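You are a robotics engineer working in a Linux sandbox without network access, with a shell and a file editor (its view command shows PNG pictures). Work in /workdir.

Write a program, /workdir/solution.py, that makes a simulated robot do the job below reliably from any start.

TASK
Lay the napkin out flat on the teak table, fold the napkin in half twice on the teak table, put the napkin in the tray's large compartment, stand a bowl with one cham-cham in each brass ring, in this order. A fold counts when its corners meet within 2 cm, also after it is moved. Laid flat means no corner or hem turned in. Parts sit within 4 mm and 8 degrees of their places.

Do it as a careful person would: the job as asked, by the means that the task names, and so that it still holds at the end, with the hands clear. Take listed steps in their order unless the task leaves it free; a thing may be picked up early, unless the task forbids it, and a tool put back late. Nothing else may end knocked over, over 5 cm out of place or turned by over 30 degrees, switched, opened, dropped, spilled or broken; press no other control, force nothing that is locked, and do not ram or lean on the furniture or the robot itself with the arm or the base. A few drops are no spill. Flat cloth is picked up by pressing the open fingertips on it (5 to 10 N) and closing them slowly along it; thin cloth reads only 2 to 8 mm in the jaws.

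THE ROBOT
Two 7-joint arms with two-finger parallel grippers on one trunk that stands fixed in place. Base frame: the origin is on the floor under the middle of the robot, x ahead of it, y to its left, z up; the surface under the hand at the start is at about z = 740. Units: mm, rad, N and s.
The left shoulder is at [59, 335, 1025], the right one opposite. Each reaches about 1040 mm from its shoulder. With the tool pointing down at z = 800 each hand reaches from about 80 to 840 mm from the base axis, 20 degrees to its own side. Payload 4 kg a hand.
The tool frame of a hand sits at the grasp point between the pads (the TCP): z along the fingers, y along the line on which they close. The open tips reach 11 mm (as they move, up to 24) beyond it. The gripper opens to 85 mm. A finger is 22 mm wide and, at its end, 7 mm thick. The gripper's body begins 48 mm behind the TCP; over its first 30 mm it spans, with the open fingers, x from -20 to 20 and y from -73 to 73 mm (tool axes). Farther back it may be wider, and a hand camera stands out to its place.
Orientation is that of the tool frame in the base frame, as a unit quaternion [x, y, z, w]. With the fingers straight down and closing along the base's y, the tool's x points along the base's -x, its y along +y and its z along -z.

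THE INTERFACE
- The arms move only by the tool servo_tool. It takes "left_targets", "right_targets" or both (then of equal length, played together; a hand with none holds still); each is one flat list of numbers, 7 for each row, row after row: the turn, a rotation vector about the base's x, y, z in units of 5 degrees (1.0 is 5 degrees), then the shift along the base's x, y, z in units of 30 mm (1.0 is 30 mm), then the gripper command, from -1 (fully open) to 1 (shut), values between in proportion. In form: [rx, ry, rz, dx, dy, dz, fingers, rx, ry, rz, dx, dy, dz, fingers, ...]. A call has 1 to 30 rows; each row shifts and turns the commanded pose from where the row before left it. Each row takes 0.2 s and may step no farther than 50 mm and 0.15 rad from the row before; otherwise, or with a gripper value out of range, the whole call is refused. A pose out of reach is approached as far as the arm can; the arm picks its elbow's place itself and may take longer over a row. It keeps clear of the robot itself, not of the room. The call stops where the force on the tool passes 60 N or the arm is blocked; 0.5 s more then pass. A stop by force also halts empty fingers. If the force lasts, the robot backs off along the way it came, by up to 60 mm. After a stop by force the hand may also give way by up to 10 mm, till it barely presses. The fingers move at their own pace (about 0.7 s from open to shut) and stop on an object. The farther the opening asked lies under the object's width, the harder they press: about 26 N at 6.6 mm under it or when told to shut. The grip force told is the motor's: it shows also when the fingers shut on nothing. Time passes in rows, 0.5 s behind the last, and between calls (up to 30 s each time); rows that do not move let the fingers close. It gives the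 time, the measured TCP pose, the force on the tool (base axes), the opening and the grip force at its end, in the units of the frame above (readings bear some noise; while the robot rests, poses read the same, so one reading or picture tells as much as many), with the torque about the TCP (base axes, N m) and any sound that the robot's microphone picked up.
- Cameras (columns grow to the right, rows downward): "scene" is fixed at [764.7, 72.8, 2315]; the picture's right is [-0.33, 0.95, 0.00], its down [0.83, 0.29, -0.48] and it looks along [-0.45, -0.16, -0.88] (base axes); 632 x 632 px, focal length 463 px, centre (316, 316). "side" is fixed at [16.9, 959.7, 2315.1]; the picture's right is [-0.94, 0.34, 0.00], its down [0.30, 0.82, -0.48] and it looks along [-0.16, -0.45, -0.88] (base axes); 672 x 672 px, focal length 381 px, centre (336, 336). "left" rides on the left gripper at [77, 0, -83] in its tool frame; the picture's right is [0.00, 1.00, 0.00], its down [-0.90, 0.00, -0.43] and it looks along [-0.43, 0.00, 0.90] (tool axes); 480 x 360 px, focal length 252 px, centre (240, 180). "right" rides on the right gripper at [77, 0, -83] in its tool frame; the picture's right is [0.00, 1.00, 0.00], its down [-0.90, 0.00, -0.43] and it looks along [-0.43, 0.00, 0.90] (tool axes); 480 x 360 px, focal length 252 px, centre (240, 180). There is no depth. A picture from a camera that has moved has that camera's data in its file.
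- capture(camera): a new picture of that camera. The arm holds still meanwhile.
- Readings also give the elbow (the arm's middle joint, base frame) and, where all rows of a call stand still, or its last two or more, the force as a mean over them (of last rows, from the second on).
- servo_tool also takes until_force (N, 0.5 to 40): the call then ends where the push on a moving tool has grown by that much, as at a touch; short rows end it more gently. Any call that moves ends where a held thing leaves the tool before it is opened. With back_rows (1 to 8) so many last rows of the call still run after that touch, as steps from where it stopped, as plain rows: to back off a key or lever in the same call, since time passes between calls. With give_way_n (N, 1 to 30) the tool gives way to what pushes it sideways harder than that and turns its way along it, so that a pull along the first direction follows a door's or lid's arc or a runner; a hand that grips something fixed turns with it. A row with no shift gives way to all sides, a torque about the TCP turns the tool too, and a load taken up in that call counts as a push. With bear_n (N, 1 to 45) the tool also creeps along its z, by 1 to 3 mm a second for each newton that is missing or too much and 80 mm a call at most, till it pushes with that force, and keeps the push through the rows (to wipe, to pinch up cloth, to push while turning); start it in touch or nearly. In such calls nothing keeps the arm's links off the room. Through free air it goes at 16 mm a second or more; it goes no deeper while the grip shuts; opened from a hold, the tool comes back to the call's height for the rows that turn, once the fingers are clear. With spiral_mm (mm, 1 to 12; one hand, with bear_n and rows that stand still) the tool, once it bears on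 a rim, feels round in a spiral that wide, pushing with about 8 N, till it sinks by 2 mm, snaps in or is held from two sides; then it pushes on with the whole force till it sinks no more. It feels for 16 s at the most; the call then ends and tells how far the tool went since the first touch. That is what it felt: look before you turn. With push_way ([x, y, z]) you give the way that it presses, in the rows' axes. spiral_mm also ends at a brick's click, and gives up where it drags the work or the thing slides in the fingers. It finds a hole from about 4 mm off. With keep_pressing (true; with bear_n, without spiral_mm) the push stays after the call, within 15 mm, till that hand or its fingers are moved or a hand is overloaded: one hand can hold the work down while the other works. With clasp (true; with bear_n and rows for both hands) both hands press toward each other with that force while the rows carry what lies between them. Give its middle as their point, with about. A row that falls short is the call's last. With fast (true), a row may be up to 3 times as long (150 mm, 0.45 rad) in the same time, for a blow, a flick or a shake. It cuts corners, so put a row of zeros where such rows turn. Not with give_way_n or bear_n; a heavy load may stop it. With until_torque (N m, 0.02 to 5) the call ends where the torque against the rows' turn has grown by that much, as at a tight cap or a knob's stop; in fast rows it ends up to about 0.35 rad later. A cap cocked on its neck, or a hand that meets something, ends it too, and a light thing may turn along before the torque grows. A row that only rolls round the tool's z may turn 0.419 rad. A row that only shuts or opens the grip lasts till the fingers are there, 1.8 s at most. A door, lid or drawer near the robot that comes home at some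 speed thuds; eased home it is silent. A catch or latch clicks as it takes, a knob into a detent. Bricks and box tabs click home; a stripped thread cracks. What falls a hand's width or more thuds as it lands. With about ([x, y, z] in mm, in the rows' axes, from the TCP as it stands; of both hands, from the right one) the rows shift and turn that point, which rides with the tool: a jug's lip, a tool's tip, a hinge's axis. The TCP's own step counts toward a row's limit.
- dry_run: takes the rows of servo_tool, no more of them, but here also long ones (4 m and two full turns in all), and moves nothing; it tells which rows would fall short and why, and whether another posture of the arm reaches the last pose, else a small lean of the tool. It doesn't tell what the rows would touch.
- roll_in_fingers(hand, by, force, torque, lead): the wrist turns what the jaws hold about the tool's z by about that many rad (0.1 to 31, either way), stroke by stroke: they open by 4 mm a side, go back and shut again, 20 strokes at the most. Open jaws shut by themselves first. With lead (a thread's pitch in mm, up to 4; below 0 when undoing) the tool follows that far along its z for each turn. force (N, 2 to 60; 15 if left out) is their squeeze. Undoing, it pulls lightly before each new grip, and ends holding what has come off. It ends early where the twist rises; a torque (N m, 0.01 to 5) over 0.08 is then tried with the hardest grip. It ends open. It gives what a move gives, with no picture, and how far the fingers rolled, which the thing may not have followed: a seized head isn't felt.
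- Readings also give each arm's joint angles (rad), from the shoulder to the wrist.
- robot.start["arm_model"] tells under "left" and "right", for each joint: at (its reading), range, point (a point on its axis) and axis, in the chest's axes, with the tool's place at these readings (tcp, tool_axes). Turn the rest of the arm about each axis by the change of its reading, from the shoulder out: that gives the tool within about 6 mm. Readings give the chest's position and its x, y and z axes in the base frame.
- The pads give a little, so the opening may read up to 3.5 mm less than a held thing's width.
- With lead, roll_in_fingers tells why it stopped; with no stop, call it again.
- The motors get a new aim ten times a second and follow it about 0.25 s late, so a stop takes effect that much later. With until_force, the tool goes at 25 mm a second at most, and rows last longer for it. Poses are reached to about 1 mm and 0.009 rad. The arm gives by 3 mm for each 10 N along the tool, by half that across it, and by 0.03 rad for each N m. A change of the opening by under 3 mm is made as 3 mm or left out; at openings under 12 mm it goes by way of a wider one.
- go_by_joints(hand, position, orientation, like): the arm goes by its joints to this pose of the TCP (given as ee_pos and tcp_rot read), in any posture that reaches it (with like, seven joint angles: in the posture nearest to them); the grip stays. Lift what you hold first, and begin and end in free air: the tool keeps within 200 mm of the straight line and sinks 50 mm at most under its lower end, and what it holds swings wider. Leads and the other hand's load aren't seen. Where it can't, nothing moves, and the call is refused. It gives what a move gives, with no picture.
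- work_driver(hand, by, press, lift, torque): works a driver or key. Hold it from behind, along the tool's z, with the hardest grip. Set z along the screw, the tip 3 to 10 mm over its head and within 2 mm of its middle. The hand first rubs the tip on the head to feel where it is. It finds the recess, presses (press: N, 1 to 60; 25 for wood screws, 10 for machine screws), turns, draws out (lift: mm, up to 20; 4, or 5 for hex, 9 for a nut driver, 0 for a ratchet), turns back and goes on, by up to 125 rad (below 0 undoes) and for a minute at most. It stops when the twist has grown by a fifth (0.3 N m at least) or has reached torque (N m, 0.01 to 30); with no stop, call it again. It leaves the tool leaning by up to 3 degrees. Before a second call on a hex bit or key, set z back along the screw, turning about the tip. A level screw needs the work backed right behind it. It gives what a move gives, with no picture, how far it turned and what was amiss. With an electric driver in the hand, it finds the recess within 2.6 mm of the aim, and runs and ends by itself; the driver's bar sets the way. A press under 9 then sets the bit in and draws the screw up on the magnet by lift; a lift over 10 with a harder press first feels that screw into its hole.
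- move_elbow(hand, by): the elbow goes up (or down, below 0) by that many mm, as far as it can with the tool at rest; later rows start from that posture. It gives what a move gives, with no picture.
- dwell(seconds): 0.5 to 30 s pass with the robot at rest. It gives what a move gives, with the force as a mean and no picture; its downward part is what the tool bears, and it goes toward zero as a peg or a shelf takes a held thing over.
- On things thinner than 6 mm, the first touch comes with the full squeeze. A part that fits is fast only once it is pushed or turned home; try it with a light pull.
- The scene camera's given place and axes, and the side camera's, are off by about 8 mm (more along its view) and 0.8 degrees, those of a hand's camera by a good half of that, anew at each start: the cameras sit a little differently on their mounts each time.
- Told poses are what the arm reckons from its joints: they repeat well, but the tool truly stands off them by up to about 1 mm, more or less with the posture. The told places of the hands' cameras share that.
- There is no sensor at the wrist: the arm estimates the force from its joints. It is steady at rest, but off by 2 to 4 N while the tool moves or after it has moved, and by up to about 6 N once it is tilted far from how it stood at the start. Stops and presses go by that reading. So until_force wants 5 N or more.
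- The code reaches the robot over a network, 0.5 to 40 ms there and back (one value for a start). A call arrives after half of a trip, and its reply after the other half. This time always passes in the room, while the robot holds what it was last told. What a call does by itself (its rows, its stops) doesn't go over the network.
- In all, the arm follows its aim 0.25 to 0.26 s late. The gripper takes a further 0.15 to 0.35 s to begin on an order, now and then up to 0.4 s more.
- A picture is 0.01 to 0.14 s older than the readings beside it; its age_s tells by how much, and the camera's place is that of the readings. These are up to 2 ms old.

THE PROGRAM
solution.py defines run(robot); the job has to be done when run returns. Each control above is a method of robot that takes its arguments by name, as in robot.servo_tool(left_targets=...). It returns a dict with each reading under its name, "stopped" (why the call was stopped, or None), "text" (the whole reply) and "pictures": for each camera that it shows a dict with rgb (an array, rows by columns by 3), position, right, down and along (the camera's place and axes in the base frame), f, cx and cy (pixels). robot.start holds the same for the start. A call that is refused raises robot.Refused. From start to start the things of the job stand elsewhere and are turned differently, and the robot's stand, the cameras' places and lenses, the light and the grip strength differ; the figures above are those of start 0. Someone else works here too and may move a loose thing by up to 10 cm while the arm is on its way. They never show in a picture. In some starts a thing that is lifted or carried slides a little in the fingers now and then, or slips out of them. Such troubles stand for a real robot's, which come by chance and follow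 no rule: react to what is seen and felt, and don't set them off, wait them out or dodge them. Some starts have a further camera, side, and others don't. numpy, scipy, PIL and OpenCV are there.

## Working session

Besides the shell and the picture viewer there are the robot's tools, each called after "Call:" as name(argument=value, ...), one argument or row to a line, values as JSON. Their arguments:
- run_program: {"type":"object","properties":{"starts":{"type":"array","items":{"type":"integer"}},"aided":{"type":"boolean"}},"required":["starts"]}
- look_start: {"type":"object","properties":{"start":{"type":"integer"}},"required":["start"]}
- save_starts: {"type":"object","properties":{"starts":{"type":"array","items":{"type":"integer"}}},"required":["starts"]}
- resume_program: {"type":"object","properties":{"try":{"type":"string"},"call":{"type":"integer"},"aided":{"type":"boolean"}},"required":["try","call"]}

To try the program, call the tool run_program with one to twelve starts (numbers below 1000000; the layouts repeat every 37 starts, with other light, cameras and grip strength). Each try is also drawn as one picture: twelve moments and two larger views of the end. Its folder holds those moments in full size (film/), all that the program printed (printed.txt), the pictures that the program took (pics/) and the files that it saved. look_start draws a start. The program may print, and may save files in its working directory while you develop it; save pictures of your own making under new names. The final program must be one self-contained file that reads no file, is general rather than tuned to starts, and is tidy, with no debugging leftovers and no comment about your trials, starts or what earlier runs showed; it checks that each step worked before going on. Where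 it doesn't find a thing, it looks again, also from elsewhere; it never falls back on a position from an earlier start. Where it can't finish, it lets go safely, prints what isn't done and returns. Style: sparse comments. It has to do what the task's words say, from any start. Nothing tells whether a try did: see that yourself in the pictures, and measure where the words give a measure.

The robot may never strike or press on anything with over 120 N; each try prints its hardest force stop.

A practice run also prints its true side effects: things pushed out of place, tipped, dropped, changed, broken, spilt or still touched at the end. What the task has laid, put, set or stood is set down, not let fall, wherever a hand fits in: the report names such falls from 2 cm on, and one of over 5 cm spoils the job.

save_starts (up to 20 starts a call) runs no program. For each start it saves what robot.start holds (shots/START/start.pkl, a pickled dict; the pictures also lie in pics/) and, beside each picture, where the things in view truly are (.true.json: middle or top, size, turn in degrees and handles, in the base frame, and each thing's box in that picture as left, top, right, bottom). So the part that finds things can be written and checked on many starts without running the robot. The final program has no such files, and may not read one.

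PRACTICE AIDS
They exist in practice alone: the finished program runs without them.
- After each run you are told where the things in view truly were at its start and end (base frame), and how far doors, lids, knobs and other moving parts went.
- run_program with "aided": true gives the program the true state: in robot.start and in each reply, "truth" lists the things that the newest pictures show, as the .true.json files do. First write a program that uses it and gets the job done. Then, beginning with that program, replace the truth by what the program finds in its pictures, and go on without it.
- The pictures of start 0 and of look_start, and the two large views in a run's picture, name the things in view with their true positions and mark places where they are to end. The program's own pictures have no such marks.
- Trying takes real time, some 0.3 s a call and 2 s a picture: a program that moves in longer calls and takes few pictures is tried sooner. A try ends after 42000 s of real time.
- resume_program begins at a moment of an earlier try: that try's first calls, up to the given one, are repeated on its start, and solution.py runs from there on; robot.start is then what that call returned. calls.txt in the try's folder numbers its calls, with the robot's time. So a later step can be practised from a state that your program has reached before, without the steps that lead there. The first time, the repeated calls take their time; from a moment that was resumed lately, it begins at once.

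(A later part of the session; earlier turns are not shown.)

```bash
cd /workdir && cat dev/p4.py
```

```text
# ---------------------------------------------------------------- the napkin

def raised(poses, by, width=None, **pace):
    return dict({hand: changed(p, z=p[2] + by, width=width) for hand, p in poses.items()}, **pace)


def upright(hand, p):
    """The pose, leaning only so that both fingertips stay equally high, with their lowest edge at its height."""
    p = leaned(hand, p, way(p[3]), 2 * int(20 - norm(p[4:6]) / 2))
    return changed(p, z=p[2] + FINGER / 2 * abs(tool_frame(p)[1].as_matrix()[2, 0]))


def first_possible(plan, options):
    for option in options[:-1]:
        with contextlib.suppress(Trouble):
            return plan(*option)
    return plan(*options[-1])


class Hold:
    """The hands that hold the napkin, moved as one."""

    def __init__(self, grips):
        self.centre = np.mean([p[:2] for p in grips.values()], 0)
        self.grips = {hand: changed(p, -self.centre) for hand, p in grips.items()}

    def but(self, wider=0.0, turn=0.0, splay=0.0):
        """The same hold, with the hands farther apart, turned, or leaning toward their own sides."""
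        spin = np.array([way(turn), way(turn + 90)])
        return Hold({hand: pose((p[:2] + wider * unit(p[:2])) @ spin, 0, p[3] + turn, 0, p[4:6] @ spin - (0, SIDE[hand] * splay))
                     for hand, p in self.grips.items()})

    def at(self, xy, height, width=0, step=30):
        leg = {'step': step}
        for hand, p in self.grips.items():
            p = changed(p, xy, CLOTH + height, width)
            p[3] = nearest(yaws(hand, p, p[3], 5), p[3])
            leg[hand] = leaned(hand, p)
            leg[hand][2] += FINGER / 2 * np.sin(np.radians(norm(leg[hand][4:6]))) + width / 2 * abs(tool_frame(leg[hand])[1].as_matrix()[2, 1])
            if height < 10:
                with contextlib.suppress(Trouble):
                    leg[hand] = upright(hand, p)
        return leg

    def laying(self, end, ahead, hanging, brush, low):
        """Legs that brush the hanging edge along the table, so that it trails, and lay the rest after it."""
        curve = ((0.85, hanging - 20), (0.62, 0.72 * hanging), (0.42, 0.54 * hanging), (0.26, 0.33 * hanging), (0.15, 0.15 * hanging))
        return [self.at(end - (0.85 * hanging + 15 + brush) * ahead, hanging + 14),
                *(self.at(end - (left * hanging + 15) * ahead, height, step=22) for left, height in curve),
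                self.at(end - 15 * ahead, low, step=14), self.at(end, low, step=9)]

    def releasing(self, end, ahead, drag):
        """Legs that set the pinches down, draw the corners out of them, and slide on until the cloth behind is smooth."""
        wide = self.but(wider=26)
        return [self.at(end, -1.5, step=7), {}, *(self.but(wider=width / 2).at(end, -1.5, width) for width in range(7, 43, 7)), {}, {},
                wide.at(end, -1.5, 42, step=4), wide.at(end + drag * ahead, -1.5, 42, step=8), {}, wide.at(end + drag * ahead, 60, 42)]


def by_corners(half, hands=HANDS):
    return Hold({hand: pose((0, half * SIDE[hand]), 0, 180 * SIDE[hand], 0) for hand in hands})


class Folder:
    """Spreads, folds and stows the napkin."""

    def __init__(self, scene, server):
        self.scene, self.arms, self.server = scene, scene.arms, server
        self.pushed, self.pulls, self.straight, self.misses, self.folded = 0.0, 0, 0, 0, False

    @property
    def front(self):
        """Where the near hem of the flat napkin is to lie."""
        return max(self.scene.table[0, 0] + 35, min(300, self.scene.table[1, 0] - 470))

    def room(self, centre, radius):
        """How wide a lane a dish leaves for the napkin beside the tray."""
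        beside = self.front - 40 - radius < centre[0] < self.front + NAPKIN + 60 + radius
        return centre[1] - radius - self.scene.tray[1, 1] if beside else np.inf

    @property
    def lane(self):
        return self.scene.tray[1, 1] + min(LANE + 25, *(self.room(*dish) for dish in self.scene.dishes())) / 2

    @property
    def middle(self):
        return np.array([self.front + NAPKIN / 2, self.lane])

    @property
    def compartment(self):
        low, high = self.scene.tray
        return np.array([high[0] - (high[1] - low[1]) / 2, (low[1] + high[1]) / 2])

    def clear_lane(self):
        """Tells whether anything had to be moved."""
        scene, moved = self.scene, False
        for index, bowl in enumerate(scene.bowls):
            if self.room(bowl, BOWL_RADIUS) < LANE - 12:
                hand = nearer_hand(bowl + (0, 200))
                spot = scene.free_spot(bowl, [hand], bowl, scene.tray[1, 1] + LANE + 15 + BOWL_RADIUS)
                self.server.move_bowl(hand, index, spot)
                moved = True
        by = min(LANE - self.room(scene.plate, PLATE_RADIUS), 40 - self.pushed)
        if by > 12:
            self.server.push_plate(by)
            self.pushed, moved = self.pushed + by, True
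        return moved

    def grip(self, hand, spot, yaw, width, lean=(0, 0)):
        """A pose with both fingertips on the cloth, clear of the dishes and the tray's walls."""
        tips = [spot + side * (width / 2 + 4) * way(yaw + 90) for side in (1, -1)]
        if not all(self.scene.free(tip, 11) for tip in tips) or not any(abs(turn - yaw) < 1 for turn in yaws(hand, spot, yaw, 360)):
            raise Trouble('the fingers have no room')
        p = pose(spot, CLOTH + self.scene.floor(spot) - TABLE, yaw, width, lean)
        if width:
            return upright(hand, p)
        p = leaned(hand, p, most=30)
        return changed(p, z=p[2] + FINGER / 2 * np.sin(np.radians(norm(p[4:6]))))

    def press(self, grips, force):
        """Sets the fingertips on the cloth; gives the poses at which they bear with this force."""
        arms = self.arms
        pressed = {hand: changed(grip, z=grip[2] - 0.33 * force) for hand, grip in grips.items()}
        arms.travel({hand: leaned(hand, changed(grip, z=CLEAR)) for hand, grip in grips.items()})
        arms.move(raised(pressed, 28), rest=2)
        unloaded = {hand: arms.force(hand)[2] for hand in grips}
        arms.move(raised(pressed, 6, step=12), pressed, rest=2)
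        for hand in grips:
            missing = force - (arms.force(hand)[2] - unloaded[hand])
            pressed[hand] = changed(pressed[hand], z=pressed[hand][2] - np.clip(0.3 * missing, -4, 2) * (abs(missing) > 2))
        return pressed

    def pinch(self, grips, still=None, least=1.2):
        """Presses the open fingertips on the cloth and closes them along it. Still tells on which side a tip stays put."""
        arms, pressed = self.arms, self.press(grips, PRESS)
        opening = max(grip[6] for grip in grips.values())
        legs = [{hand: changed(p, done * opening / 2 * still[hand] if still else 0, width=(1 - done) * opening)
                 for hand, p in pressed.items()} for done in np.linspace(0, 1, int(opening / 6.5) + 1)]
        arms.move(*legs, rest=2)
        for _ in range(3):
            if max(arms.width(hand) for hand in grips) > 3.2:
                arms.move(legs[-1], rest=2)
        arms.move(raised(legs[-1], 8, step=8), rest=1)
        if min(arms.width(hand) for hand in grips) < least:
            raise Trouble('the pinch missed the cloth')
        arms.move(raised(legs[-1], 25, step=9))

    def hems(self, cloth):
        """Pairs of tips for the two hands, those most like the ends of the near hem first."""
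        pairs = []
        for first, second in itertools.permutations(cloth.corners, 2):
            chord, arc = first.place - second.place, (second.index - first.index) % len(cloth.outline)
            if 110 < norm(chord) < NAPKIN + 25 and chord[1] > 0.2 * norm(chord) and arc < 0.55 * len(cloth.outline):
                cost = abs(arc - NAPKIN) / 150 + 0.8 * (1 - unit(chord)[1]) + 0.001 * (first.place + second.place)[0]
                pairs.append((cost - first.likeness - second.likeness, {'left': first, 'right': second}))
        return [tips for _, tips in sorted(pairs, key=lambda pair: pair[0])]

    def corner_grip(self, hand, tip, yaw):
        """A pinch that closes along the hem from this tip toward the other hand."""
        side = heading(tip.inward) + 45 * SIDE[hand]
        return self.grip(hand, tip.place + 14 * way(side) + FIRST_STRIPE * way(side - 90 * SIDE[hand]), yaw, PINCH)

    def corner_grips(self, tips):
        """Pinches for two tips, or None where the hands cannot make them."""
        square = heading(tips['left'].place - tips['right'].place) - 90
        askew = {hand: wrapped(heading(tip.inward) + 45 * SIDE[hand] - square) for hand, tip in tips.items()}
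        for most in (40, 25):
            with contextlib.suppress(Trouble):
                grips = {hand: self.corner_grip(hand, tip, square + np.clip(askew[hand], -most, most) + 180 * SIDE[hand])
                         for hand, tip in tips.items()}
                if max(map(abs, askew.values())) < most + 20 and gap_between(*grips.values()) > 30:
                    return grips

    def pinch_corners(self, grips):
        self.pinch(grips, {hand: way(grip[3] + 90 * SIDE[hand]) for hand, grip in grips.items()})

    def pulling(self, tips):
        """Where shut fingers start and end that slide two tips apart, or None where the hands cannot do it."""
        scene, starts, ends = self.scene, {}, {}
        along = unit(unit(tips['left'].place - tips['right'].place) + (0, 0.5))
        half = (NAPKIN / 2 - 12) * along
        middle = (tips['left'].place + tips['right'].place) / 2 + 12 * left_of(along)
        middle = np.array([np.clip(middle[0], scene.table[0, 0] + 40 + abs(half[0]), self.front + 220),
                           np.clip(middle[1], self.lane - 145 + half[1], self.lane + 145 - half[1])])
        with contextlib.suppress(Trouble):
            for hand, tip in tips.items():
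                spots = [tip.place + depth * tip.inward for depth in (14, 24, 34, 44)]
                spot = next((spot for spot in spots if scene.free(spot, 16)), spots[0])
                turn = wrapped(heading(along) - 90 - 45 * SIDE[hand] - heading(tip.inward))
                end = middle + SIDE[hand] * half + spot - spots[0]
                yaw = nearest(yaws(hand, end, heading(tip.inward) + turn + 90, 180), 210 * SIDE[hand])
                starts[hand] = self.grip(hand, spot, nearest(yaws(hand, spot, yaw - turn, 5), yaw - turn), 0)
                ends[hand] = self.grip(hand, end, yaw, 0)
            if gap_between(*starts.values()) > 8:
                return starts, ends

    def pull_apart(self, starts, ends):
        pressed = self.press(starts, 6)
        ends = {hand: changed(ends[hand], z=ends[hand][2] + pressed[hand][2] - starts[hand][2]) for hand in HANDS}
        self.arms.move(pressed, dict(ends, step=9), {}, raised(ends, 30, step=15))

    def stretch(self, half, xy, height):
        """Takes the hands apart until the cloth between them is just taut."""
        pulls = []
        while half < NAPKIN / 2 - 8:
            half += 4
            self.arms.move(by_corners(half).at(xy, height))
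            if min(map(self.arms.width, HANDS)) < 0.6:
                raise Trouble('the napkin has slipped out')
            pulls.append((self.arms.force('right')[1] - self.arms.force('left')[1]) / 2)
            tension = pulls[-1] - min(2.2, np.median(pulls[:-1] or [2.2]))
            if tension > 2.3:
                return by_corners(half + (0.6 - tension) / 1.2)
        return by_corners(half)

    def spreading(self, hold, turn, brush):
        """Legs that turn the hanging napkin and lay it out with its held hem leading."""
        ahead = way(180 + turn)
        end = self.middle + (NAPKIN / 2 - 34) * ahead
        start = end - (0.85 * HANGING + 15 + brush) * ahead
        turned = [hold.but(turn=done * turn, splay=done * 14 * bool(turn)) for done in (0.33, 0.67, 1)]
        legs = [hold.at(self.middle + (k + 1) / 3 * (start - self.middle), NAPKIN + 10, step=22) for k, hold in enumerate(turned)]
        return [*legs, {'rows': 3}, *turned[-1].laying(end, ahead, HANGING, brush, 4), *turned[-1].releasing(end, ahead, 20)]

    def spread(self, grips, turn):
        """Hangs the napkin up by two tips and lays it out. Turned, it lies with a side hem toward the robot."""
        self.pinch_corners(grips)
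        left, right = (self.arms.pose[hand][:2] for hand in HANDS)
        half, self.scene.napkin = np.clip(norm(left - right) / 2 - 6, 72, 93), self.middle
        self.arms.move(by_corners(half).at((0.35 * (left + right)[0] + 0.3 * self.middle[0], self.lane), 150),
                       by_corners(half).at(self.middle, NAPKIN + 20, step=36))
        hold = self.stretch(half, self.middle, NAPKIN + 20)
        ways = [(hold, side, brush) for side in (turn, -turn) for brush in (170, 130, 90, 60) if brush <= {0: 170, -90: 130, 90: 90}[side]]
        self.arms.move(*first_possible(self.spreading, ways))

    def toss(self, cloth):
        """Takes the napkin by its best tip and draws it out, so that it lies in a new way."""
        options = []
        for tip, hand in itertools.product(cloth.corners, HANDS):
            for yaw in yaws(hand, tip.place, heading(tip.inward) + 225 * SIDE[hand], 360):
                with contextlib.suppress(Trouble):
                    options.append((abs(abs(yaw) - 180) / 900 - tip.likeness, {hand: self.corner_grip(hand, tip, yaw)}))
        options = [grips for _, grips in sorted(options, key=lambda option: option[0])]
        for hand, yaw in itertools.product(HANDS, (180, 90)):
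            with contextlib.suppress(Trouble):
                options.append({hand: self.grip(hand, cloth.centre, yaw * SIDE[hand], PINCH)})
        if not options:
            raise Trouble('the napkin offers no place to pinch')
        grips = options[self.misses % len(options)]
        self.pinch_corners(grips)
        self.draw_out(*grips)

    def draw_out(self, hand):
        """Drags the napkin aslant by one tip, so that a hem from it trails toward the other hand."""
        hold, ahead = by_corners(0, [hand]), way(180 - 38 * SIDE[hand])
        end = np.array([self.front + 40, self.lane + 105 * SIDE[hand]])
        self.scene.napkin, self.folded = self.middle + (50, 0), False
        self.arms.move({OTHER[hand]: aside(OTHER[hand]), hand: leaned(hand, changed(self.arms.pose[hand], z=CLOTH + 250))})
        self.arms.move(*first_possible(hold.laying, [(end, ahead, hanging, 60, 4) for hanging in (330, 250, 170)]), *hold.releasing(end, ahead, 10))

    def let_go(self):
        """Lays down cloth that is still held up."""
        arms = self.arms
        hands = [hand for hand, p in arms.pose.items() if p[6] < 1 and arms.width(hand) > 0.6 and p[2] > CLOTH + 40]
        if len(hands) == 1:
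            self.draw_out(*hands)
        elif hands:
            self.scene.napkin = self.middle
            hold = Hold(arms.pose)
            arms.move(hold.at(self.middle + (80, 0), arms.pose['left'][2] - CLOTH), hold.at(self.middle - (100, 0), 14))

    def open_up(self, cloth):
        """Takes one step toward a flat napkin. A hem hangs straight below a true corner, and the next hang is by that hem."""
        for tips in self.hems(cloth)[:4] if self.misses < 2 and not self.folded else ():
            grips, pull = self.corner_grips(tips), self.pulling(tips)
            chord = norm(tips['left'].place - tips['right'].place)
            heaped = cloth.area < 0.5 * NAPKIN ** 2 and chord < 280
            if pull and self.pulls < (heaped if grips else 2):
                self.pulls += 1
                return self.pull_apart(*pull)
            if grips:
                clean = all(tip.clean for tip in tips.values()) or chord > 296 and min(tip.square for tip in tips.values()) > 0.65
                self.pulls, self.straight = 0, self.straight + 1 if clean and self.straight < 2 else 0
                return self.spread(grips, 0 if self.straight else 90 * SIDE[max(HANDS, key=lambda hand: tips[hand].likeness)])
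        self.pulls = 0
        self.toss(cloth)

    def attempt(self, step, cloth):
        """Takes a step, recovers if need be, and looks at what came of it."""
        try:
            step(cloth)
            self.misses = 0
        except Trouble as trouble:
            self.misses += 1
            recover(self, trouble)
        return self.scene.look_at_napkin()

    def lay_flat(self):
        self.scene.survey()
        cloth = self.scene.look_at_napkin(None if self.clear_lane() else self.scene.shots[-2:])
        for _ in range(12):
            off = cloth.centre - self.middle
            if cloth.lies_flat() and off[0] < 50 and abs(off[1]) < 40 and abs(cloth.skew()) < 20 and self.misses < 3:
                return cloth
            cloth = self.attempt(self.open_up, cloth)
            if self.clear_lane():
                cloth = self.scene.look_at_napkin()
        raise Trouble('the napkin does not lie flat')

    def fold(self, grips, turn, end, ahead, least):
        """Lifts the napkin by its middle line, so that the halves hang together, and lays them down."""
        self.pinch(grips, least=least)
        hold, self.folded, self.scene.napkin = Hold(grips), True, end - NAPKIN / 4 * ahead
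        lift, hold = hold.at(hold.centre, HALF_HANGING + 28, step=20), hold.but(turn=turn)
        start, *legs = hold.laying(end, ahead, HALF_HANGING, 110, 13)
        self.arms.move(lift, dict(raised({hand: start[hand] for hand in HANDS}, 14), step=20), {'rows': 4}, start, *legs)
        self.arms.move(dict(hold.at(end + 12 * ahead, 13, 24), rows=2), {}, {}, hold.at(end + 43 * ahead, 12, 24, step=12),
                       hold.at(end + 43 * ahead, 60, 24))

    def fold_first(self, cloth):
        near_right, far_right, far_left, near_left = cloth.quadrangle()
        along = unit(far_right + far_left - near_right - near_left)
        middles = {'left': (near_left + far_left) / 2, 'right': (near_right + far_right) / 2}
        grips = {}
        for hand, side in SIDE.items():
            yaw = heading(along) + 90 * side
            spot = cloth.stripe(middles[hand] - 15 * way(yaw), along)
            grips[hand] = self.grip(hand, spot + FIRST_BIAS * along, yaw, PINCH)
        self.fold(grips, -heading(along), np.array([self.front + 50, self.lane]), way(180), 1.2)

    def fold_second(self, cloth):
        """The fingertips stand on edge, so that they gather both layers."""
        near_right, far_right, far_left, near_left = cloth.quadrangle()
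        ahead = unit(near_right + far_right - far_left - near_left)
        out, far_hand = left_of(ahead), nearer_hand(cloth.centre)
        grips = {}
        for hand, spot, lean, yaw in ((far_hand, (far_right + far_left) / 2 - 22 * out, 18, 180),
                                      (OTHER[far_hand], (near_right + near_left) / 2 + 15 * out, 30, 0)):
            spot = cloth.stripe(spot, ahead) + SECOND_BIAS * ahead + 10 * out
            grips[hand] = self.grip(hand, spot, heading(out) + yaw * SIDE[hand], PINCH, lean * out)
        end = np.array([min(self.compartment[0] + 8, 645), self.scene.tray[1, 1] + 75])
        self.fold(grips, -heading(out), end, way(-90), 1.2)

    def stow(self, cloth):
        """Scoops up the second crease and draws the napkin over the rim into the large compartment."""
        corners = cloth.quadrangle()
        crease = unit(corners[1] - corners[0])
        spot, end = corners[:2].mean(0) - 8 * crease + 12 * left_of(crease), self.compartment + (-8, -56)
        hand = min(HANDS, key=lambda hand: max(norm(place - SHOULDER[hand][:2]) for place in (spot, end)))
        grips = {hand: self.grip(hand, spot, heading(crease) + 180 * SIDE[hand], 40) + (0, 0, 0.5, 0, *(7 * left_of(crease)), 0)}
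        self.pinch(grips, {hand: left_of(crease)})
        hold, self.scene.napkin = by_corners(0, [hand]), self.compartment
        self.arms.move(hold.at((end[0], self.scene.tray[1, 1]), 42, step=12), hold.at(end + (0, 40), 36, step=16), hold.at(end, 14, step=10))
        self.arms.move(dict(hold.at(end - (0, 10), 14, 24), rows=2), {}, {}, hold.at(end - (0, 24), 20, 24, step=8),
                       hold.at(end - (0, 40), 26, 24, step=8), hold.at(end - (0, 40), 70, 24))

    def stowed(self, cloth):
        return cloth.measures(NAPKIN / 2, NAPKIN / 2, 30) and abs(cloth.outline - self.compartment).max() < 106

    def fold_and_stow(self):
        cloth = self.lay_flat()
        states = (Cloth.lies_flat, lambda cloth: cloth.measures(NAPKIN / 2, NAPKIN, 16),
                  lambda cloth: cloth.measures(NAPKIN / 2, NAPKIN / 2, 22), self.stowed)
        for step, before, after in zip((self.fold_first, self.fold_second, self.stow), states, states[1:]):
            for _ in range(3):
                cloth = self.attempt(step, cloth)
                if after(cloth) or not before(cloth):
                    break
            if not after(cloth):
                raise Trouble('the napkin does not lie as it should')


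def recover(folder, trouble):
    """Sets down what the hands hold and opens them."""
    print('Trying again:', trouble)
    arms = folder.arms
    for step in (folder.server.put_back, folder.let_go):
        with contextlib.suppress(Trouble):
            step()
    for hand in HANDS:
        with contextlib.suppress(Trouble):
            p = arms.pose[hand]
            if p[6] < OPEN:
                arms.move({hand: changed(p, z=p[2] + 3, width=min(OPEN, max(p[6], arms.width(hand) + 12, 34))), 'rows': 2}, rest=2)


def run(robot):
    scene = Scene(Arms(robot))
    server = Server(scene)
    folder = Folder(scene, server)
    for job, tries, name in ((folder.fold_and_stow, TRIES, 'the napkin is not folded twice and in the tray'),
                             (server.serve, 8, 'the bowls are not in the rings with a cham-cham each')):
        for _ in range(tries):
            try:
                job()
                break
            except Trouble as trouble:
                recover(folder, trouble)
        else:
            print('Not done:', name)
    with contextlib.suppress(Trouble):
        scene.arms.travel({})
```

```bash
cd /workdir && cat dev/p1.py
```

```text
"""Lay out and fold the napkin, put it in the tray, and serve two bowls of cham-cham."""
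import contextlib
import itertools

import cv2
import numpy as np
from scipy import ndimage
from scipy.optimize import minimize
from scipy.spatial.transform import Rotation

TABLE, TABLE_SIZE = 740.0, np.array([580.0, 955.0])
NAPKIN, FIRST_STRIPE = 310.0, 31.0
TRAY_FLOOR, TRAY_RIM, TRAY_SIZE = TABLE + 4, TABLE + 18, (310.0, 210.0)
RING_TOP, RING_INNER, RING_OUTER = TABLE + 8, 36.0, 41.0
BOWL_RADIUS, BOWL_HEIGHT = 37.5, 28.0
PLATE_RADIUS, PLATE_RIM, PLATE_FLOOR = 70.0, TABLE + 16, TABLE + 5
SWEET_LENGTH, SWEET_WIDTH, SWEET_HEIGHT = 46.0, 24.0, 20.0

HANDS = ('left', 'right')
SIDE = {'left': 1, 'right': -1}
OTHER = {'left': 'right', 'right': 'left'}
SHOULDER = {hand: np.array([59.0, 335.0 * side, 1025.0]) for hand, side in SIDE.items()}
CAMERA_AT = np.array([77.0, 0.0, -83.0])
CAMERA_AXES = np.array([[0, 1, 0], [-0.9027, 0, -0.4302], [-0.4302, 0, 0.9027]])
UPPER_ARM, FOREARM, WRIST = 420.8, 314.4, 309.5
DOWN = Rotation.from_quat([0, 1, 0, 0])
OPEN = 85.0
CLEAR, CARRY = TABLE + 100, 38.0
CLOTH, LANE = TABLE + 1.4, 355.0
FINGER, PINCH, PRESS = 22.0, 46.0, 7.5
HANGING, HALF_HANGING = 256.0, 136.0
FIRST_BIAS, SECOND_BIAS, TRIES = 2, 0, 4


class Trouble(Exception):
    """A step did not work out."""


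def norm(v):
    return float(np.linalg.norm(v))


def unit(v):
    return np.asarray(v, float) / (norm(v) + 1e-9)


def heading(v):
    return float(np.degrees(np.arctan2(v[1], v[0])))


def way(degrees):
    return np.array([np.cos(np.radians(degrees)), np.sin(np.radians(degrees))])


def wrapped(degrees):
    return (degrees + 180) % 360 - 180


def left_of(v):
    return np.array([-v[1], v[0]])


# ---------------------------------------------------------------- pictures

def mount_offset(picture):
    """Shift (mm) and roll (rad) of a hand camera on its mount, from the edges of the open pads."""
    edges = [((11, 44, 6), (11, 44, -23.5), (0, 1, 0), 2), ((11, 49.2, -2), (11, 49.2, -23.5), (0, -1, 0), 2),
             ((11, 45, -25.5), (11, 48.2, -25.5), (0, 0, 1), 2), ((11, 43, 8.7), (11, 44, 8.7), (0, 0, 1), 0),
             ((-11, 42.5, 4), (-11, 42.5, -20), (-1, 0, 0), 0), ((7, 42.5, 11.8), (-6, 42.5, 11.8), (0, 0, 1), 0)]
    pairs, channels = [], []
    for (start, end, brighter, channel), side in itertools.product(edges, (1, -1)):
        line = np.linspace(start, end, 8)
        pairs.append(np.stack([line + 0.5 * np.array(brighter), line - 0.5 * np.array(brighter)]) * (1, side, 1))
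        channels += [channel] * 8
    points = (np.concatenate(pairs, 1) - CAMERA_AT) @ CAMERA_AXES.T
    root = np.sqrt(picture['rgb'].astype(np.float32))

    def contrast(image, guesses, enough):
        seen = points - guesses[:, None, None, :3]
        u, v = np.moveaxis(seen[..., :2] / seen[..., 2:] * picture['f'], -1, 0)
        roll = guesses[:, 3, None, None] / 200
        where = [picture['cy'] - 0.5 + v + roll * u, picture['cx'] - 0.5 + u - roll * v, np.broadcast_to(channels, u.shape)]
        level = ndimage.map_coordinates(image, where, order=1)
        return np.tanh((level[:, 0] - level[:, 1]) / enough).mean(1)

    grid = np.mgrid[-11:12, -11:12, -18:19:2, 0:1].reshape(4, -1).T.astype(float)
    likely = -0.004 * ((grid[:, :3] / (3, 3, 6)) ** 2).sum(1)
    best = grid[np.argmax(contrast(cv2.GaussianBlur(root, (0, 0), 1.5), grid, 0.5) + likely)]
    fine = cv2.GaussianBlur(root, (0, 0), 0.8)
    best = minimize(lambda guess: -contrast(fine, guess[None], 20)[0], best, method='Nelder-Mead',
                    options={'initial_simplex': np.vstack([best, best + np.eye(4)]), 'xatol': 0.03, 'fatol': 5e-5}).x
    return best[:3] - (0, 0, 1), best[3] / 200


class Shot:
    """A picture from a hand camera, with the mount's offset taken out."""

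    def __init__(self, picture, offset, past_fingers=False):
        axes = np.array([picture['right'], picture['down'], picture['along']], float)
        self.rgb = picture['rgb'].astype(np.float32)
        self.centre = np.array(picture['position']) + offset[0] @ axes
        self.axes = Rotation.from_rotvec([0, 0, offset[1]]).as_matrix() @ axes
        self.f, self.cx, self.cy = picture['f'], picture['cx'], picture['cy']
        self.past_fingers = past_fingers

    def sample(self, points):
        """The colours at these points, and which of them are in view and clear of the open fingers."""
        seen = (points - self.centre) @ self.axes.T
        u, v = np.moveaxis(seen[..., :2] / np.maximum(seen[..., 2:], 1) * self.f, -1, 0)
        inside = (abs(u) < self.cx - 2) & (abs(v) < self.cy - 2)
        clear = (v < 25 + 0.5 * np.maximum(abs(u) - 135, 0)) | ((abs(u) < 64) & (v < 130)) | self.past_fingers
        colours = cv2.remap(self.rgb, (u + self.cx - 0.5).astype(np.float32), (v + self.cy - 0.5).astype(np.float32),
                            cv2.INTER_CUBIC)
        return np.maximum(colours, 0), inside & clear


class Plan:
    """The level z seen from straight above, put together from shots. Rows run along x, columns along y."""

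    def __init__(self, shots, z, centre, half, scale):
        size = np.broadcast_to(2 * np.asarray(half) / scale, 2).astype(int)
        self.shots, self.scale, self.origin = shots, scale, np.asarray(centre[:2], float) - half
        self.xy = self.origin + scale * np.moveaxis(np.mgrid[:size[0], :size[1]], 0, -1)
        points = np.dstack([self.xy, np.full(size, z)])
        self.rgb, best = np.zeros((*size, 3), np.float32), np.zeros(size)
        for shot in shots:
            colours, clear = shot.sample(points)
            shared = clear & (best > 0)
            pale = shared & np.all([rgb.min(-1) > 0.5 * rgb.max(-1) + 10 for rgb in (colours, self.rgb)], 0)
            shared = pale if pale.sum() * scale ** 2 > 6000 else shared
            if shared.sum() > 500:
                colours *= np.median((self.rgb[shared] + 4) / (colours[shared] + 4), 0)
            steepness = clear * (shot.centre[2] - z) / np.linalg.norm(points - shot.centre, axis=-1)
            self.rgb[steepness > best] = colours[steepness > best]
            best = np.maximum(best, steepness)
        self.seen = best > 0
        level = np.log(self.blur(self.rgb, 1.0) + 4)
        self.red, self.yellow, self.light = level[..., 0] - level[..., 1], level[..., 1] - level[..., 2], level[..., 1]
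        self.woody = np.minimum(self.red, self.yellow)
        self.teal = self.seen & (self.red < -0.3)
        self.brass = self.seen * np.clip((self.yellow - np.maximum(self.red, 0) - 0.1) / 0.3, 0, 1)

    def blur(self, image, mm):
        return cv2.GaussianBlur(image.astype(np.float32), (0, 0), mm / self.scale)

    def disc(self, mm):
        width = 2 * max(1, round(mm / self.scale)) + 1
        return cv2.getStructuringElement(cv2.MORPH_ELLIPSE, (width, width))

    def shape(self, mask, operation, mm):
        return cv2.morphologyEx(mask.astype(np.uint8), operation, self.disc(mm)) > 0

    def within(self, centre, radius):
        return np.linalg.norm(self.xy - centre, axis=-1) < radius

    def at(self, image, points):
        index = (np.asarray(points) - self.origin) / self.scale
        return ndimage.map_coordinates(image.astype(np.float32), np.moveaxis(index, -1, 0), order=1)

    def peaks(self, score, least, apart):
        found, score = [], score.copy()
        while score.max() > least:
            index = np.unravel_index(np.argmax(score), score.shape)
            found.append(self.xy[index])
            score[self.within(self.xy[index], apart)] = least
        return found

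    def ovals(self, length, width, headings=(0,), fill=None):
        """For each heading and centre, how well an oval with these half axes runs along edges and encloses the fill."""
        root = self.blur(np.sqrt(self.rgb), max(0.8, 0.7 * self.scale))
        gx, gy = (np.gradient(root, axis=axis) for axis in (0, 1))
        gain = self.shape(self.seen, cv2.MORPH_ERODE, 3 * self.scale) / ((gx ** 2 + gy ** 2).sum(-1) + 0.25)
        edges = ((gx + 1j * gy) ** 2).sum(-1) * gain
        reach = int(length / self.scale) + 6
        grid = self.scale * np.moveaxis(np.mgrid[-reach:reach + 1, -reach:reach + 1], 0, -1)
        scores = []
        for along in map(way, headings):
            level = np.linalg.norm(grid @ np.array([along / length, left_of(along) / width]).T, axis=-1)
            normal = np.gradient(level, axis=0) + 1j * np.gradient(level, axis=1) + 1e-9
            outside = (level - 1) / abs(normal)
            band = np.exp(-0.5 * outside ** 2)
            turn = band * (normal / abs(normal)) ** 2 / band.sum()
            scores.append(correlate(edges.real, turn.real) + correlate(edges.imag, turn.imag))
            if fill is not None:
                inner, outer = outside < 0, (outside > 0) & (outside < 5)
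                scores[-1] += correlate(fill, inner / inner.sum() - outer / outer.sum())
        return np.array(scores)

    def share(self, mask, radius):
        """For each centre, the share of a disc that the mask covers."""
        return correlate(mask & self.seen, self.disc(radius) / self.disc(radius).sum())


def correlate(image, kernel):
    return cv2.filter2D(image.astype(np.float32), -1, kernel, borderType=cv2.BORDER_CONSTANT)


def largest(mask, weight=None):
    labels, count = ndimage.label(mask)
    if not count:
        return mask
    return labels == 1 + np.argmax(ndimage.sum(mask if weight is None else weight, labels, range(1, count + 1)))


def find_table(plan):
    """Lower and upper corner of the teak top: the box of its size that holds the most light wood."""
    wood = plan.seen & (plan.woody > 0.2)
    if wood.sum() * plan.scale ** 2 < 40000:
        return None
    wood &= plan.light > np.percentile(plan.light[wood], 70) - 0.65
    wood &= plan.woody > 0.5 * np.median(plan.woody[wood])
    score = ndimage.uniform_filter(wood - 0.3 * plan.seen, np.round(TABLE_SIZE / plan.scale).astype(int), mode='constant')
    return plan.xy[score > score.max() - 0.001].mean(0) + np.outer((-0.5, 0.5), TABLE_SIZE)


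def find_tray(plan, allowed):
    """Lower and upper corner of the tray's rim. Its floor may be white with glare, so the walls have to do."""
    walls = plan.shape(plan.seen & allowed & (plan.red < -0.25), cv2.MORPH_OPEN, 1.5)
    tray = walls & largest(plan.shape(walls, cv2.MORPH_DILATE, 9))
    if not tray.any() or abs(np.ptp(plan.xy[tray], axis=0) - TRAY_SIZE).max() > 18:
        return None
    return np.array([plan.xy[tray].min(0), plan.xy[tray].max(0)])


def find_rings(plan):
    reach = int((RING_OUTER + 6) / plan.scale)
    radius = plan.scale * np.hypot(*np.mgrid[-reach:reach + 1, -reach:reach + 1])
    ring = (radius > RING_INNER) & (radius < RING_OUTER)
    around = (abs(radius - RING_INNER + 3) < 2) | (abs(radius - RING_OUTER - 3) < 2)
    score = correlate(plan.blur(plan.brass, 0.8), ring / ring.sum() - around / around.sum())
    return plan.peaks(score, 0.25, 2 * RING_OUTER)


def find_dishes(plan, radius, allowed=True):
    """Centres of round grey or white dishes, the clearest first. An empty ring in glare is none."""
    grey = plan.share((plan.red < 0.3) & ~plan.teal & (plan.light > 3), radius - 4)
    around = plan.share(plan.brass > 0.5, 45) - 0.44 * plan.share(plan.brass > 0.5, 30)
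    wood = plan.share(plan.red > 0.3, radius + 25)
    return [centre for centre in plan.peaks(plan.ovals(radius, radius)[0] * (grey > 0.4) * allowed, 0.4, 1.7 * radius)
            if plan.at(grey, [centre]) > 0.6 and plan.at((around < 0.1) | (wood > 0.3), [centre])]


def find_sweets(plan, allowed=True):
    """Centre and heading of each cham-cham, the clearest first."""
    headings = np.arange(0, 180, 6)
    cream = np.clip((plan.yellow - plan.red) / 0.2, 0, 1.2) * (plan.red < 0.36) * ~plan.teal
    scores = plan.ovals(SWEET_LENGTH / 2, SWEET_WIDTH / 2, headings, cream)
    best = scores.max(0) * (plan.share(cream > 0.4, 8) > 0.7) * allowed
    return [(centre, headings[np.argmax([plan.at(score, [centre])[0] for score in scores])])
            for centre in plan.peaks(best, 0.85, SWEET_WIDTH - 2)]


class Corner:
    """A tip of the napkin's outline: its place, the ways its two edges leave it, and how like a true corner it is."""

    def __init__(self, index, place, ahead, back):
        self.index, self.place, self.ahead, self.back = index, place, ahead, back
        self.inward = unit(left_of(ahead) - left_of(back))
        self.angle = float(np.degrees(np.arccos(np.clip(ahead @ back, -1, 1))))
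        self.square = self.pattern = 0.0

    @property
    def clean(self):
        return self.square > 0.7 and self.pattern > 0.64

    @property
    def likeness(self):
        return self.square + max(self.pattern, 0)


class Cloth:
    """The napkin as it lies in a plan."""

    def __init__(self, plan, allowed):
        self.plan = plan
        pale = plan.seen & allowed & (plan.red > -0.2) & (plan.light > 2.6)
        pink = plan.red - plan.yellow
        stripes = pale & (pink > 0.03) & (plan.woody < 0.35)
        weight = pale & (plan.red > -0.05) & (pink > -0.3)
        pink = np.maximum(pink - plan.blur(pink * weight, 9) / (plan.blur(weight, 9) + 1e-3), 0) * weight
        stripes &= plan.blur(pink, 1.3) > 0.09
        core = largest(plan.shape(pale & (plan.woody < 0.3), cv2.MORPH_OPEN, 4), stripes)
        if (core & stripes).sum() * plan.scale ** 2 < 300:
            raise Trouble('the napkin is not in view')
        around = plan.shape(stripes & core, cv2.MORPH_DILATE, 5)
        white = np.median(plan.woody[around])
        self.mask = self.grow(around & (plan.woody < white + 0.07) & (plan.red > white - 0.1), ~pale, white)
        self.pink = plan.blur(np.minimum(pink, 0.14) * self.mask, 1.5)
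        self.area = self.mask.sum() * plan.scale ** 2
        self.centre = plan.xy[self.mask].mean(0)
        self.whole = not (plan.shape(self.mask, cv2.MORPH_DILATE, 4) & ~np.pad(plan.seen[1:-1, 1:-1], 1)).any()
        self.outline = self.trace()
        self.corners = self.find_corners()

    def grow(self, seeds, barred, white):
        """Floods from the stripes and from plain wood and tray, so that glare beside the cloth is left out."""
        plan = self.plan
        plain = (plan.woody > white + 0.23) | (plan.red < white - 0.2)
        markers = np.where(barred | plan.shape(plain, cv2.MORPH_ERODE, 2), 1, 2 * seeds)
        relief = np.dstack([250 * plan.woody + 60, 70 * np.log(plan.blur(plan.rgb[..., 2], 1) + 4) - 150, 0 * plan.woody])
        flooded = cv2.watershed(np.clip(relief, 0, 255).astype(np.uint8), markers.astype(np.int32))
        mask = plan.blur(np.select([flooded == 2, flooded < 0], [1, 0.5]), 1.2) > 0.5
        return ndimage.binary_fill_holes(largest(plan.shape(mask, cv2.MORPH_OPEN, 2), seeds))

    def trace(self):
        """The outline, counterclockwise, a point for each millimetre."""
        contour = max(cv2.findContours(self.mask.astype(np.uint8), cv2.RETR_EXTERNAL, cv2.CHAIN_APPROX_NONE)[0], key=len)
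        points = self.plan.origin + self.plan.scale * contour[:, 0, ::-1]
        if cv2.contourArea(points.astype(np.float32), oriented=True) < 0:
            points = points[::-1]
        points = ndimage.gaussian_filter1d(points, 1.0, axis=0, mode='wrap')
        run = np.r_[0, np.cumsum(np.linalg.norm(np.diff(points, axis=0), axis=1))]
        return np.column_stack([np.interp(np.arange(0, run[-1]), run, column) for column in points.T])

    def find_corners(self):
        outline = self.outline
        ahead, back = np.roll(outline, -14, 0) - outline, np.roll(outline, 14, 0) - outline
        inner = np.degrees(np.arctan2(back[:, 1], back[:, 0]) - np.arctan2(ahead[:, 1], ahead[:, 0])) % 360
        tips = list(np.flatnonzero((inner < 140) & (inner == ndimage.minimum_filter1d(inner, 25, mode='wrap'))))
        for farthest in np.argmax(outline @ way(np.arange(45, 360, 90)), 0):
            if all(norm(outline[farthest] - outline[tip]) > 40 for tip in tips):
                tips.append(farthest)
        corners = []
        for index in tips:
            arms = [np.take(outline, index + sign * np.arange(5, 26), 0, mode='wrap') for sign in (1, -1)]
            ways = [unit(arm[10:].mean(0) - arm[:11].mean(0)) for arm in arms]
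            normals = np.array([left_of(w) for w in ways])
            place = np.linalg.lstsq(normals, [n @ arm.mean(0) for n, arm in zip(normals, arms)], rcond=None)[0]
            corner = Corner(index, place if norm(place - outline[index]) < 7 else outline[index], *ways)
            self.judge(corner)
            corners.append(corner)
        return corners

    def judge(self, corner):
        """Compares the outline with a right angle, and the stripes with those of a true corner."""
        sides = np.array([way(heading(corner.inward) + turn) for turn in (-45, 45)])
        grid = np.moveaxis(np.mgrid[-13:28:2, -13:28:2], 0, -1)
        cloth, quadrant = self.plan.at(self.mask, corner.place + grid @ sides), (grid > 0).all(-1)
        weight = np.exp(-np.linalg.norm(grid, axis=-1) / 15)
        corner.square = 1 - (weight * abs(cloth - quadrant)).sum() / (weight * quadrant).sum()
        sides = np.array([way(heading(corner.inward) + turn * np.clip(corner.angle, 76, 104)) for turn in (-0.5, 0.5)])
        grid = np.moveaxis(np.mgrid[4:52:2, 4:52:2], 0, -1)
        seen = (self.plan.at(self.pink, corner.place + grid @ sides) + 1e-6 * grid[..., 0]).ravel()
        corner.pattern = max(np.corrcoef(seen, np.exp(-0.5 * ((grid - stripes) / 4) ** 2).sum(-1).ravel())[0, 1]
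                             for stripes in itertools.product(FIRST_STRIPE + np.array([-4, -1, 2, 5]), repeat=2))

    def quadrangle(self):
        """The corners near right, far right, far left and near left, by lines fitted to the sides."""
        box = cv2.boxPoints(cv2.minAreaRect(self.outline.astype(np.float32)))
        if cv2.contourArea(box, oriented=True) < 0:
            box = box[::-1]
        box = np.roll(box, -np.argmax((np.roll(box, -1, 0) - box)[:, 0] / np.linalg.norm(np.roll(box, -1, 0) - box, axis=1)), 0)
        sides = np.roll(box, -1, 0) - box
        gaps = np.array([(self.outline - start) @ left_of(unit(side)) for start, side in zip(box, sides)])
        lines = []
        for k in range(4):
            points = self.outline[np.argmin(gaps, 0) == k]
            line = cv2.fitLine(points.astype(np.float32), cv2.DIST_HUBER, 0, 0.01, 0.01).ravel()
            lines.append((left_of(line[:2]), left_of(line[:2]) @ line[2:]))
        return np.array([np.linalg.lstsq([lines[k - 1][0], lines[k][0]], [lines[k - 1][1], lines[k][1]], rcond=None)[0]
                         for k in range(4)])

    def stripe(self, point, across):
        """The middle of the stripe that runs past a point, or the point itself where none shows."""
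        offsets = np.arange(-20, 21)
        band = point + offsets[:, None, None] * across + np.arange(-8, 13, 2)[:, None] * left_of(across) * np.sign(
            (self.centre - point) @ left_of(across))
        profile = ndimage.gaussian_filter1d(np.median(self.plan.at(self.pink, band), 1), 2)
        return point + offsets[np.argmax(profile)] * across * (np.ptp(profile) > 0.025)

    def measures(self, short, long, spare):
        """Whether the napkin fills a rectangle of this size and stands out by no more than so much."""
        sides = np.sort(cv2.minAreaRect(self.outline.astype(np.float32))[1]) - (short, long)
        return self.whole and sides.min() > -10 and sides.max() < spare and self.area > 0.92 * short * long

    def skew(self):
        corners = self.quadrangle()
        return heading(corners[1:3].sum(0) - corners[::3].sum(0))

    def lies_flat(self):
        tips = [min(self.corners, key=lambda tip: norm(tip.place - corner)) for corner in self.quadrangle()]
        sides = np.array([norm(tips[k].place - tips[k - 1].place) for k in range(4)])
        diagonals = [norm(tips[k].place - tips[k + 2].place) for k in range(2)]
        return (self.whole and self.area > 0.98 * NAPKIN ** 2 and abs(sides - NAPKIN - 2).max() < 12
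                and np.ptp(diagonals) < 30 and min(tip.square for tip in tips) > 0.68)
```

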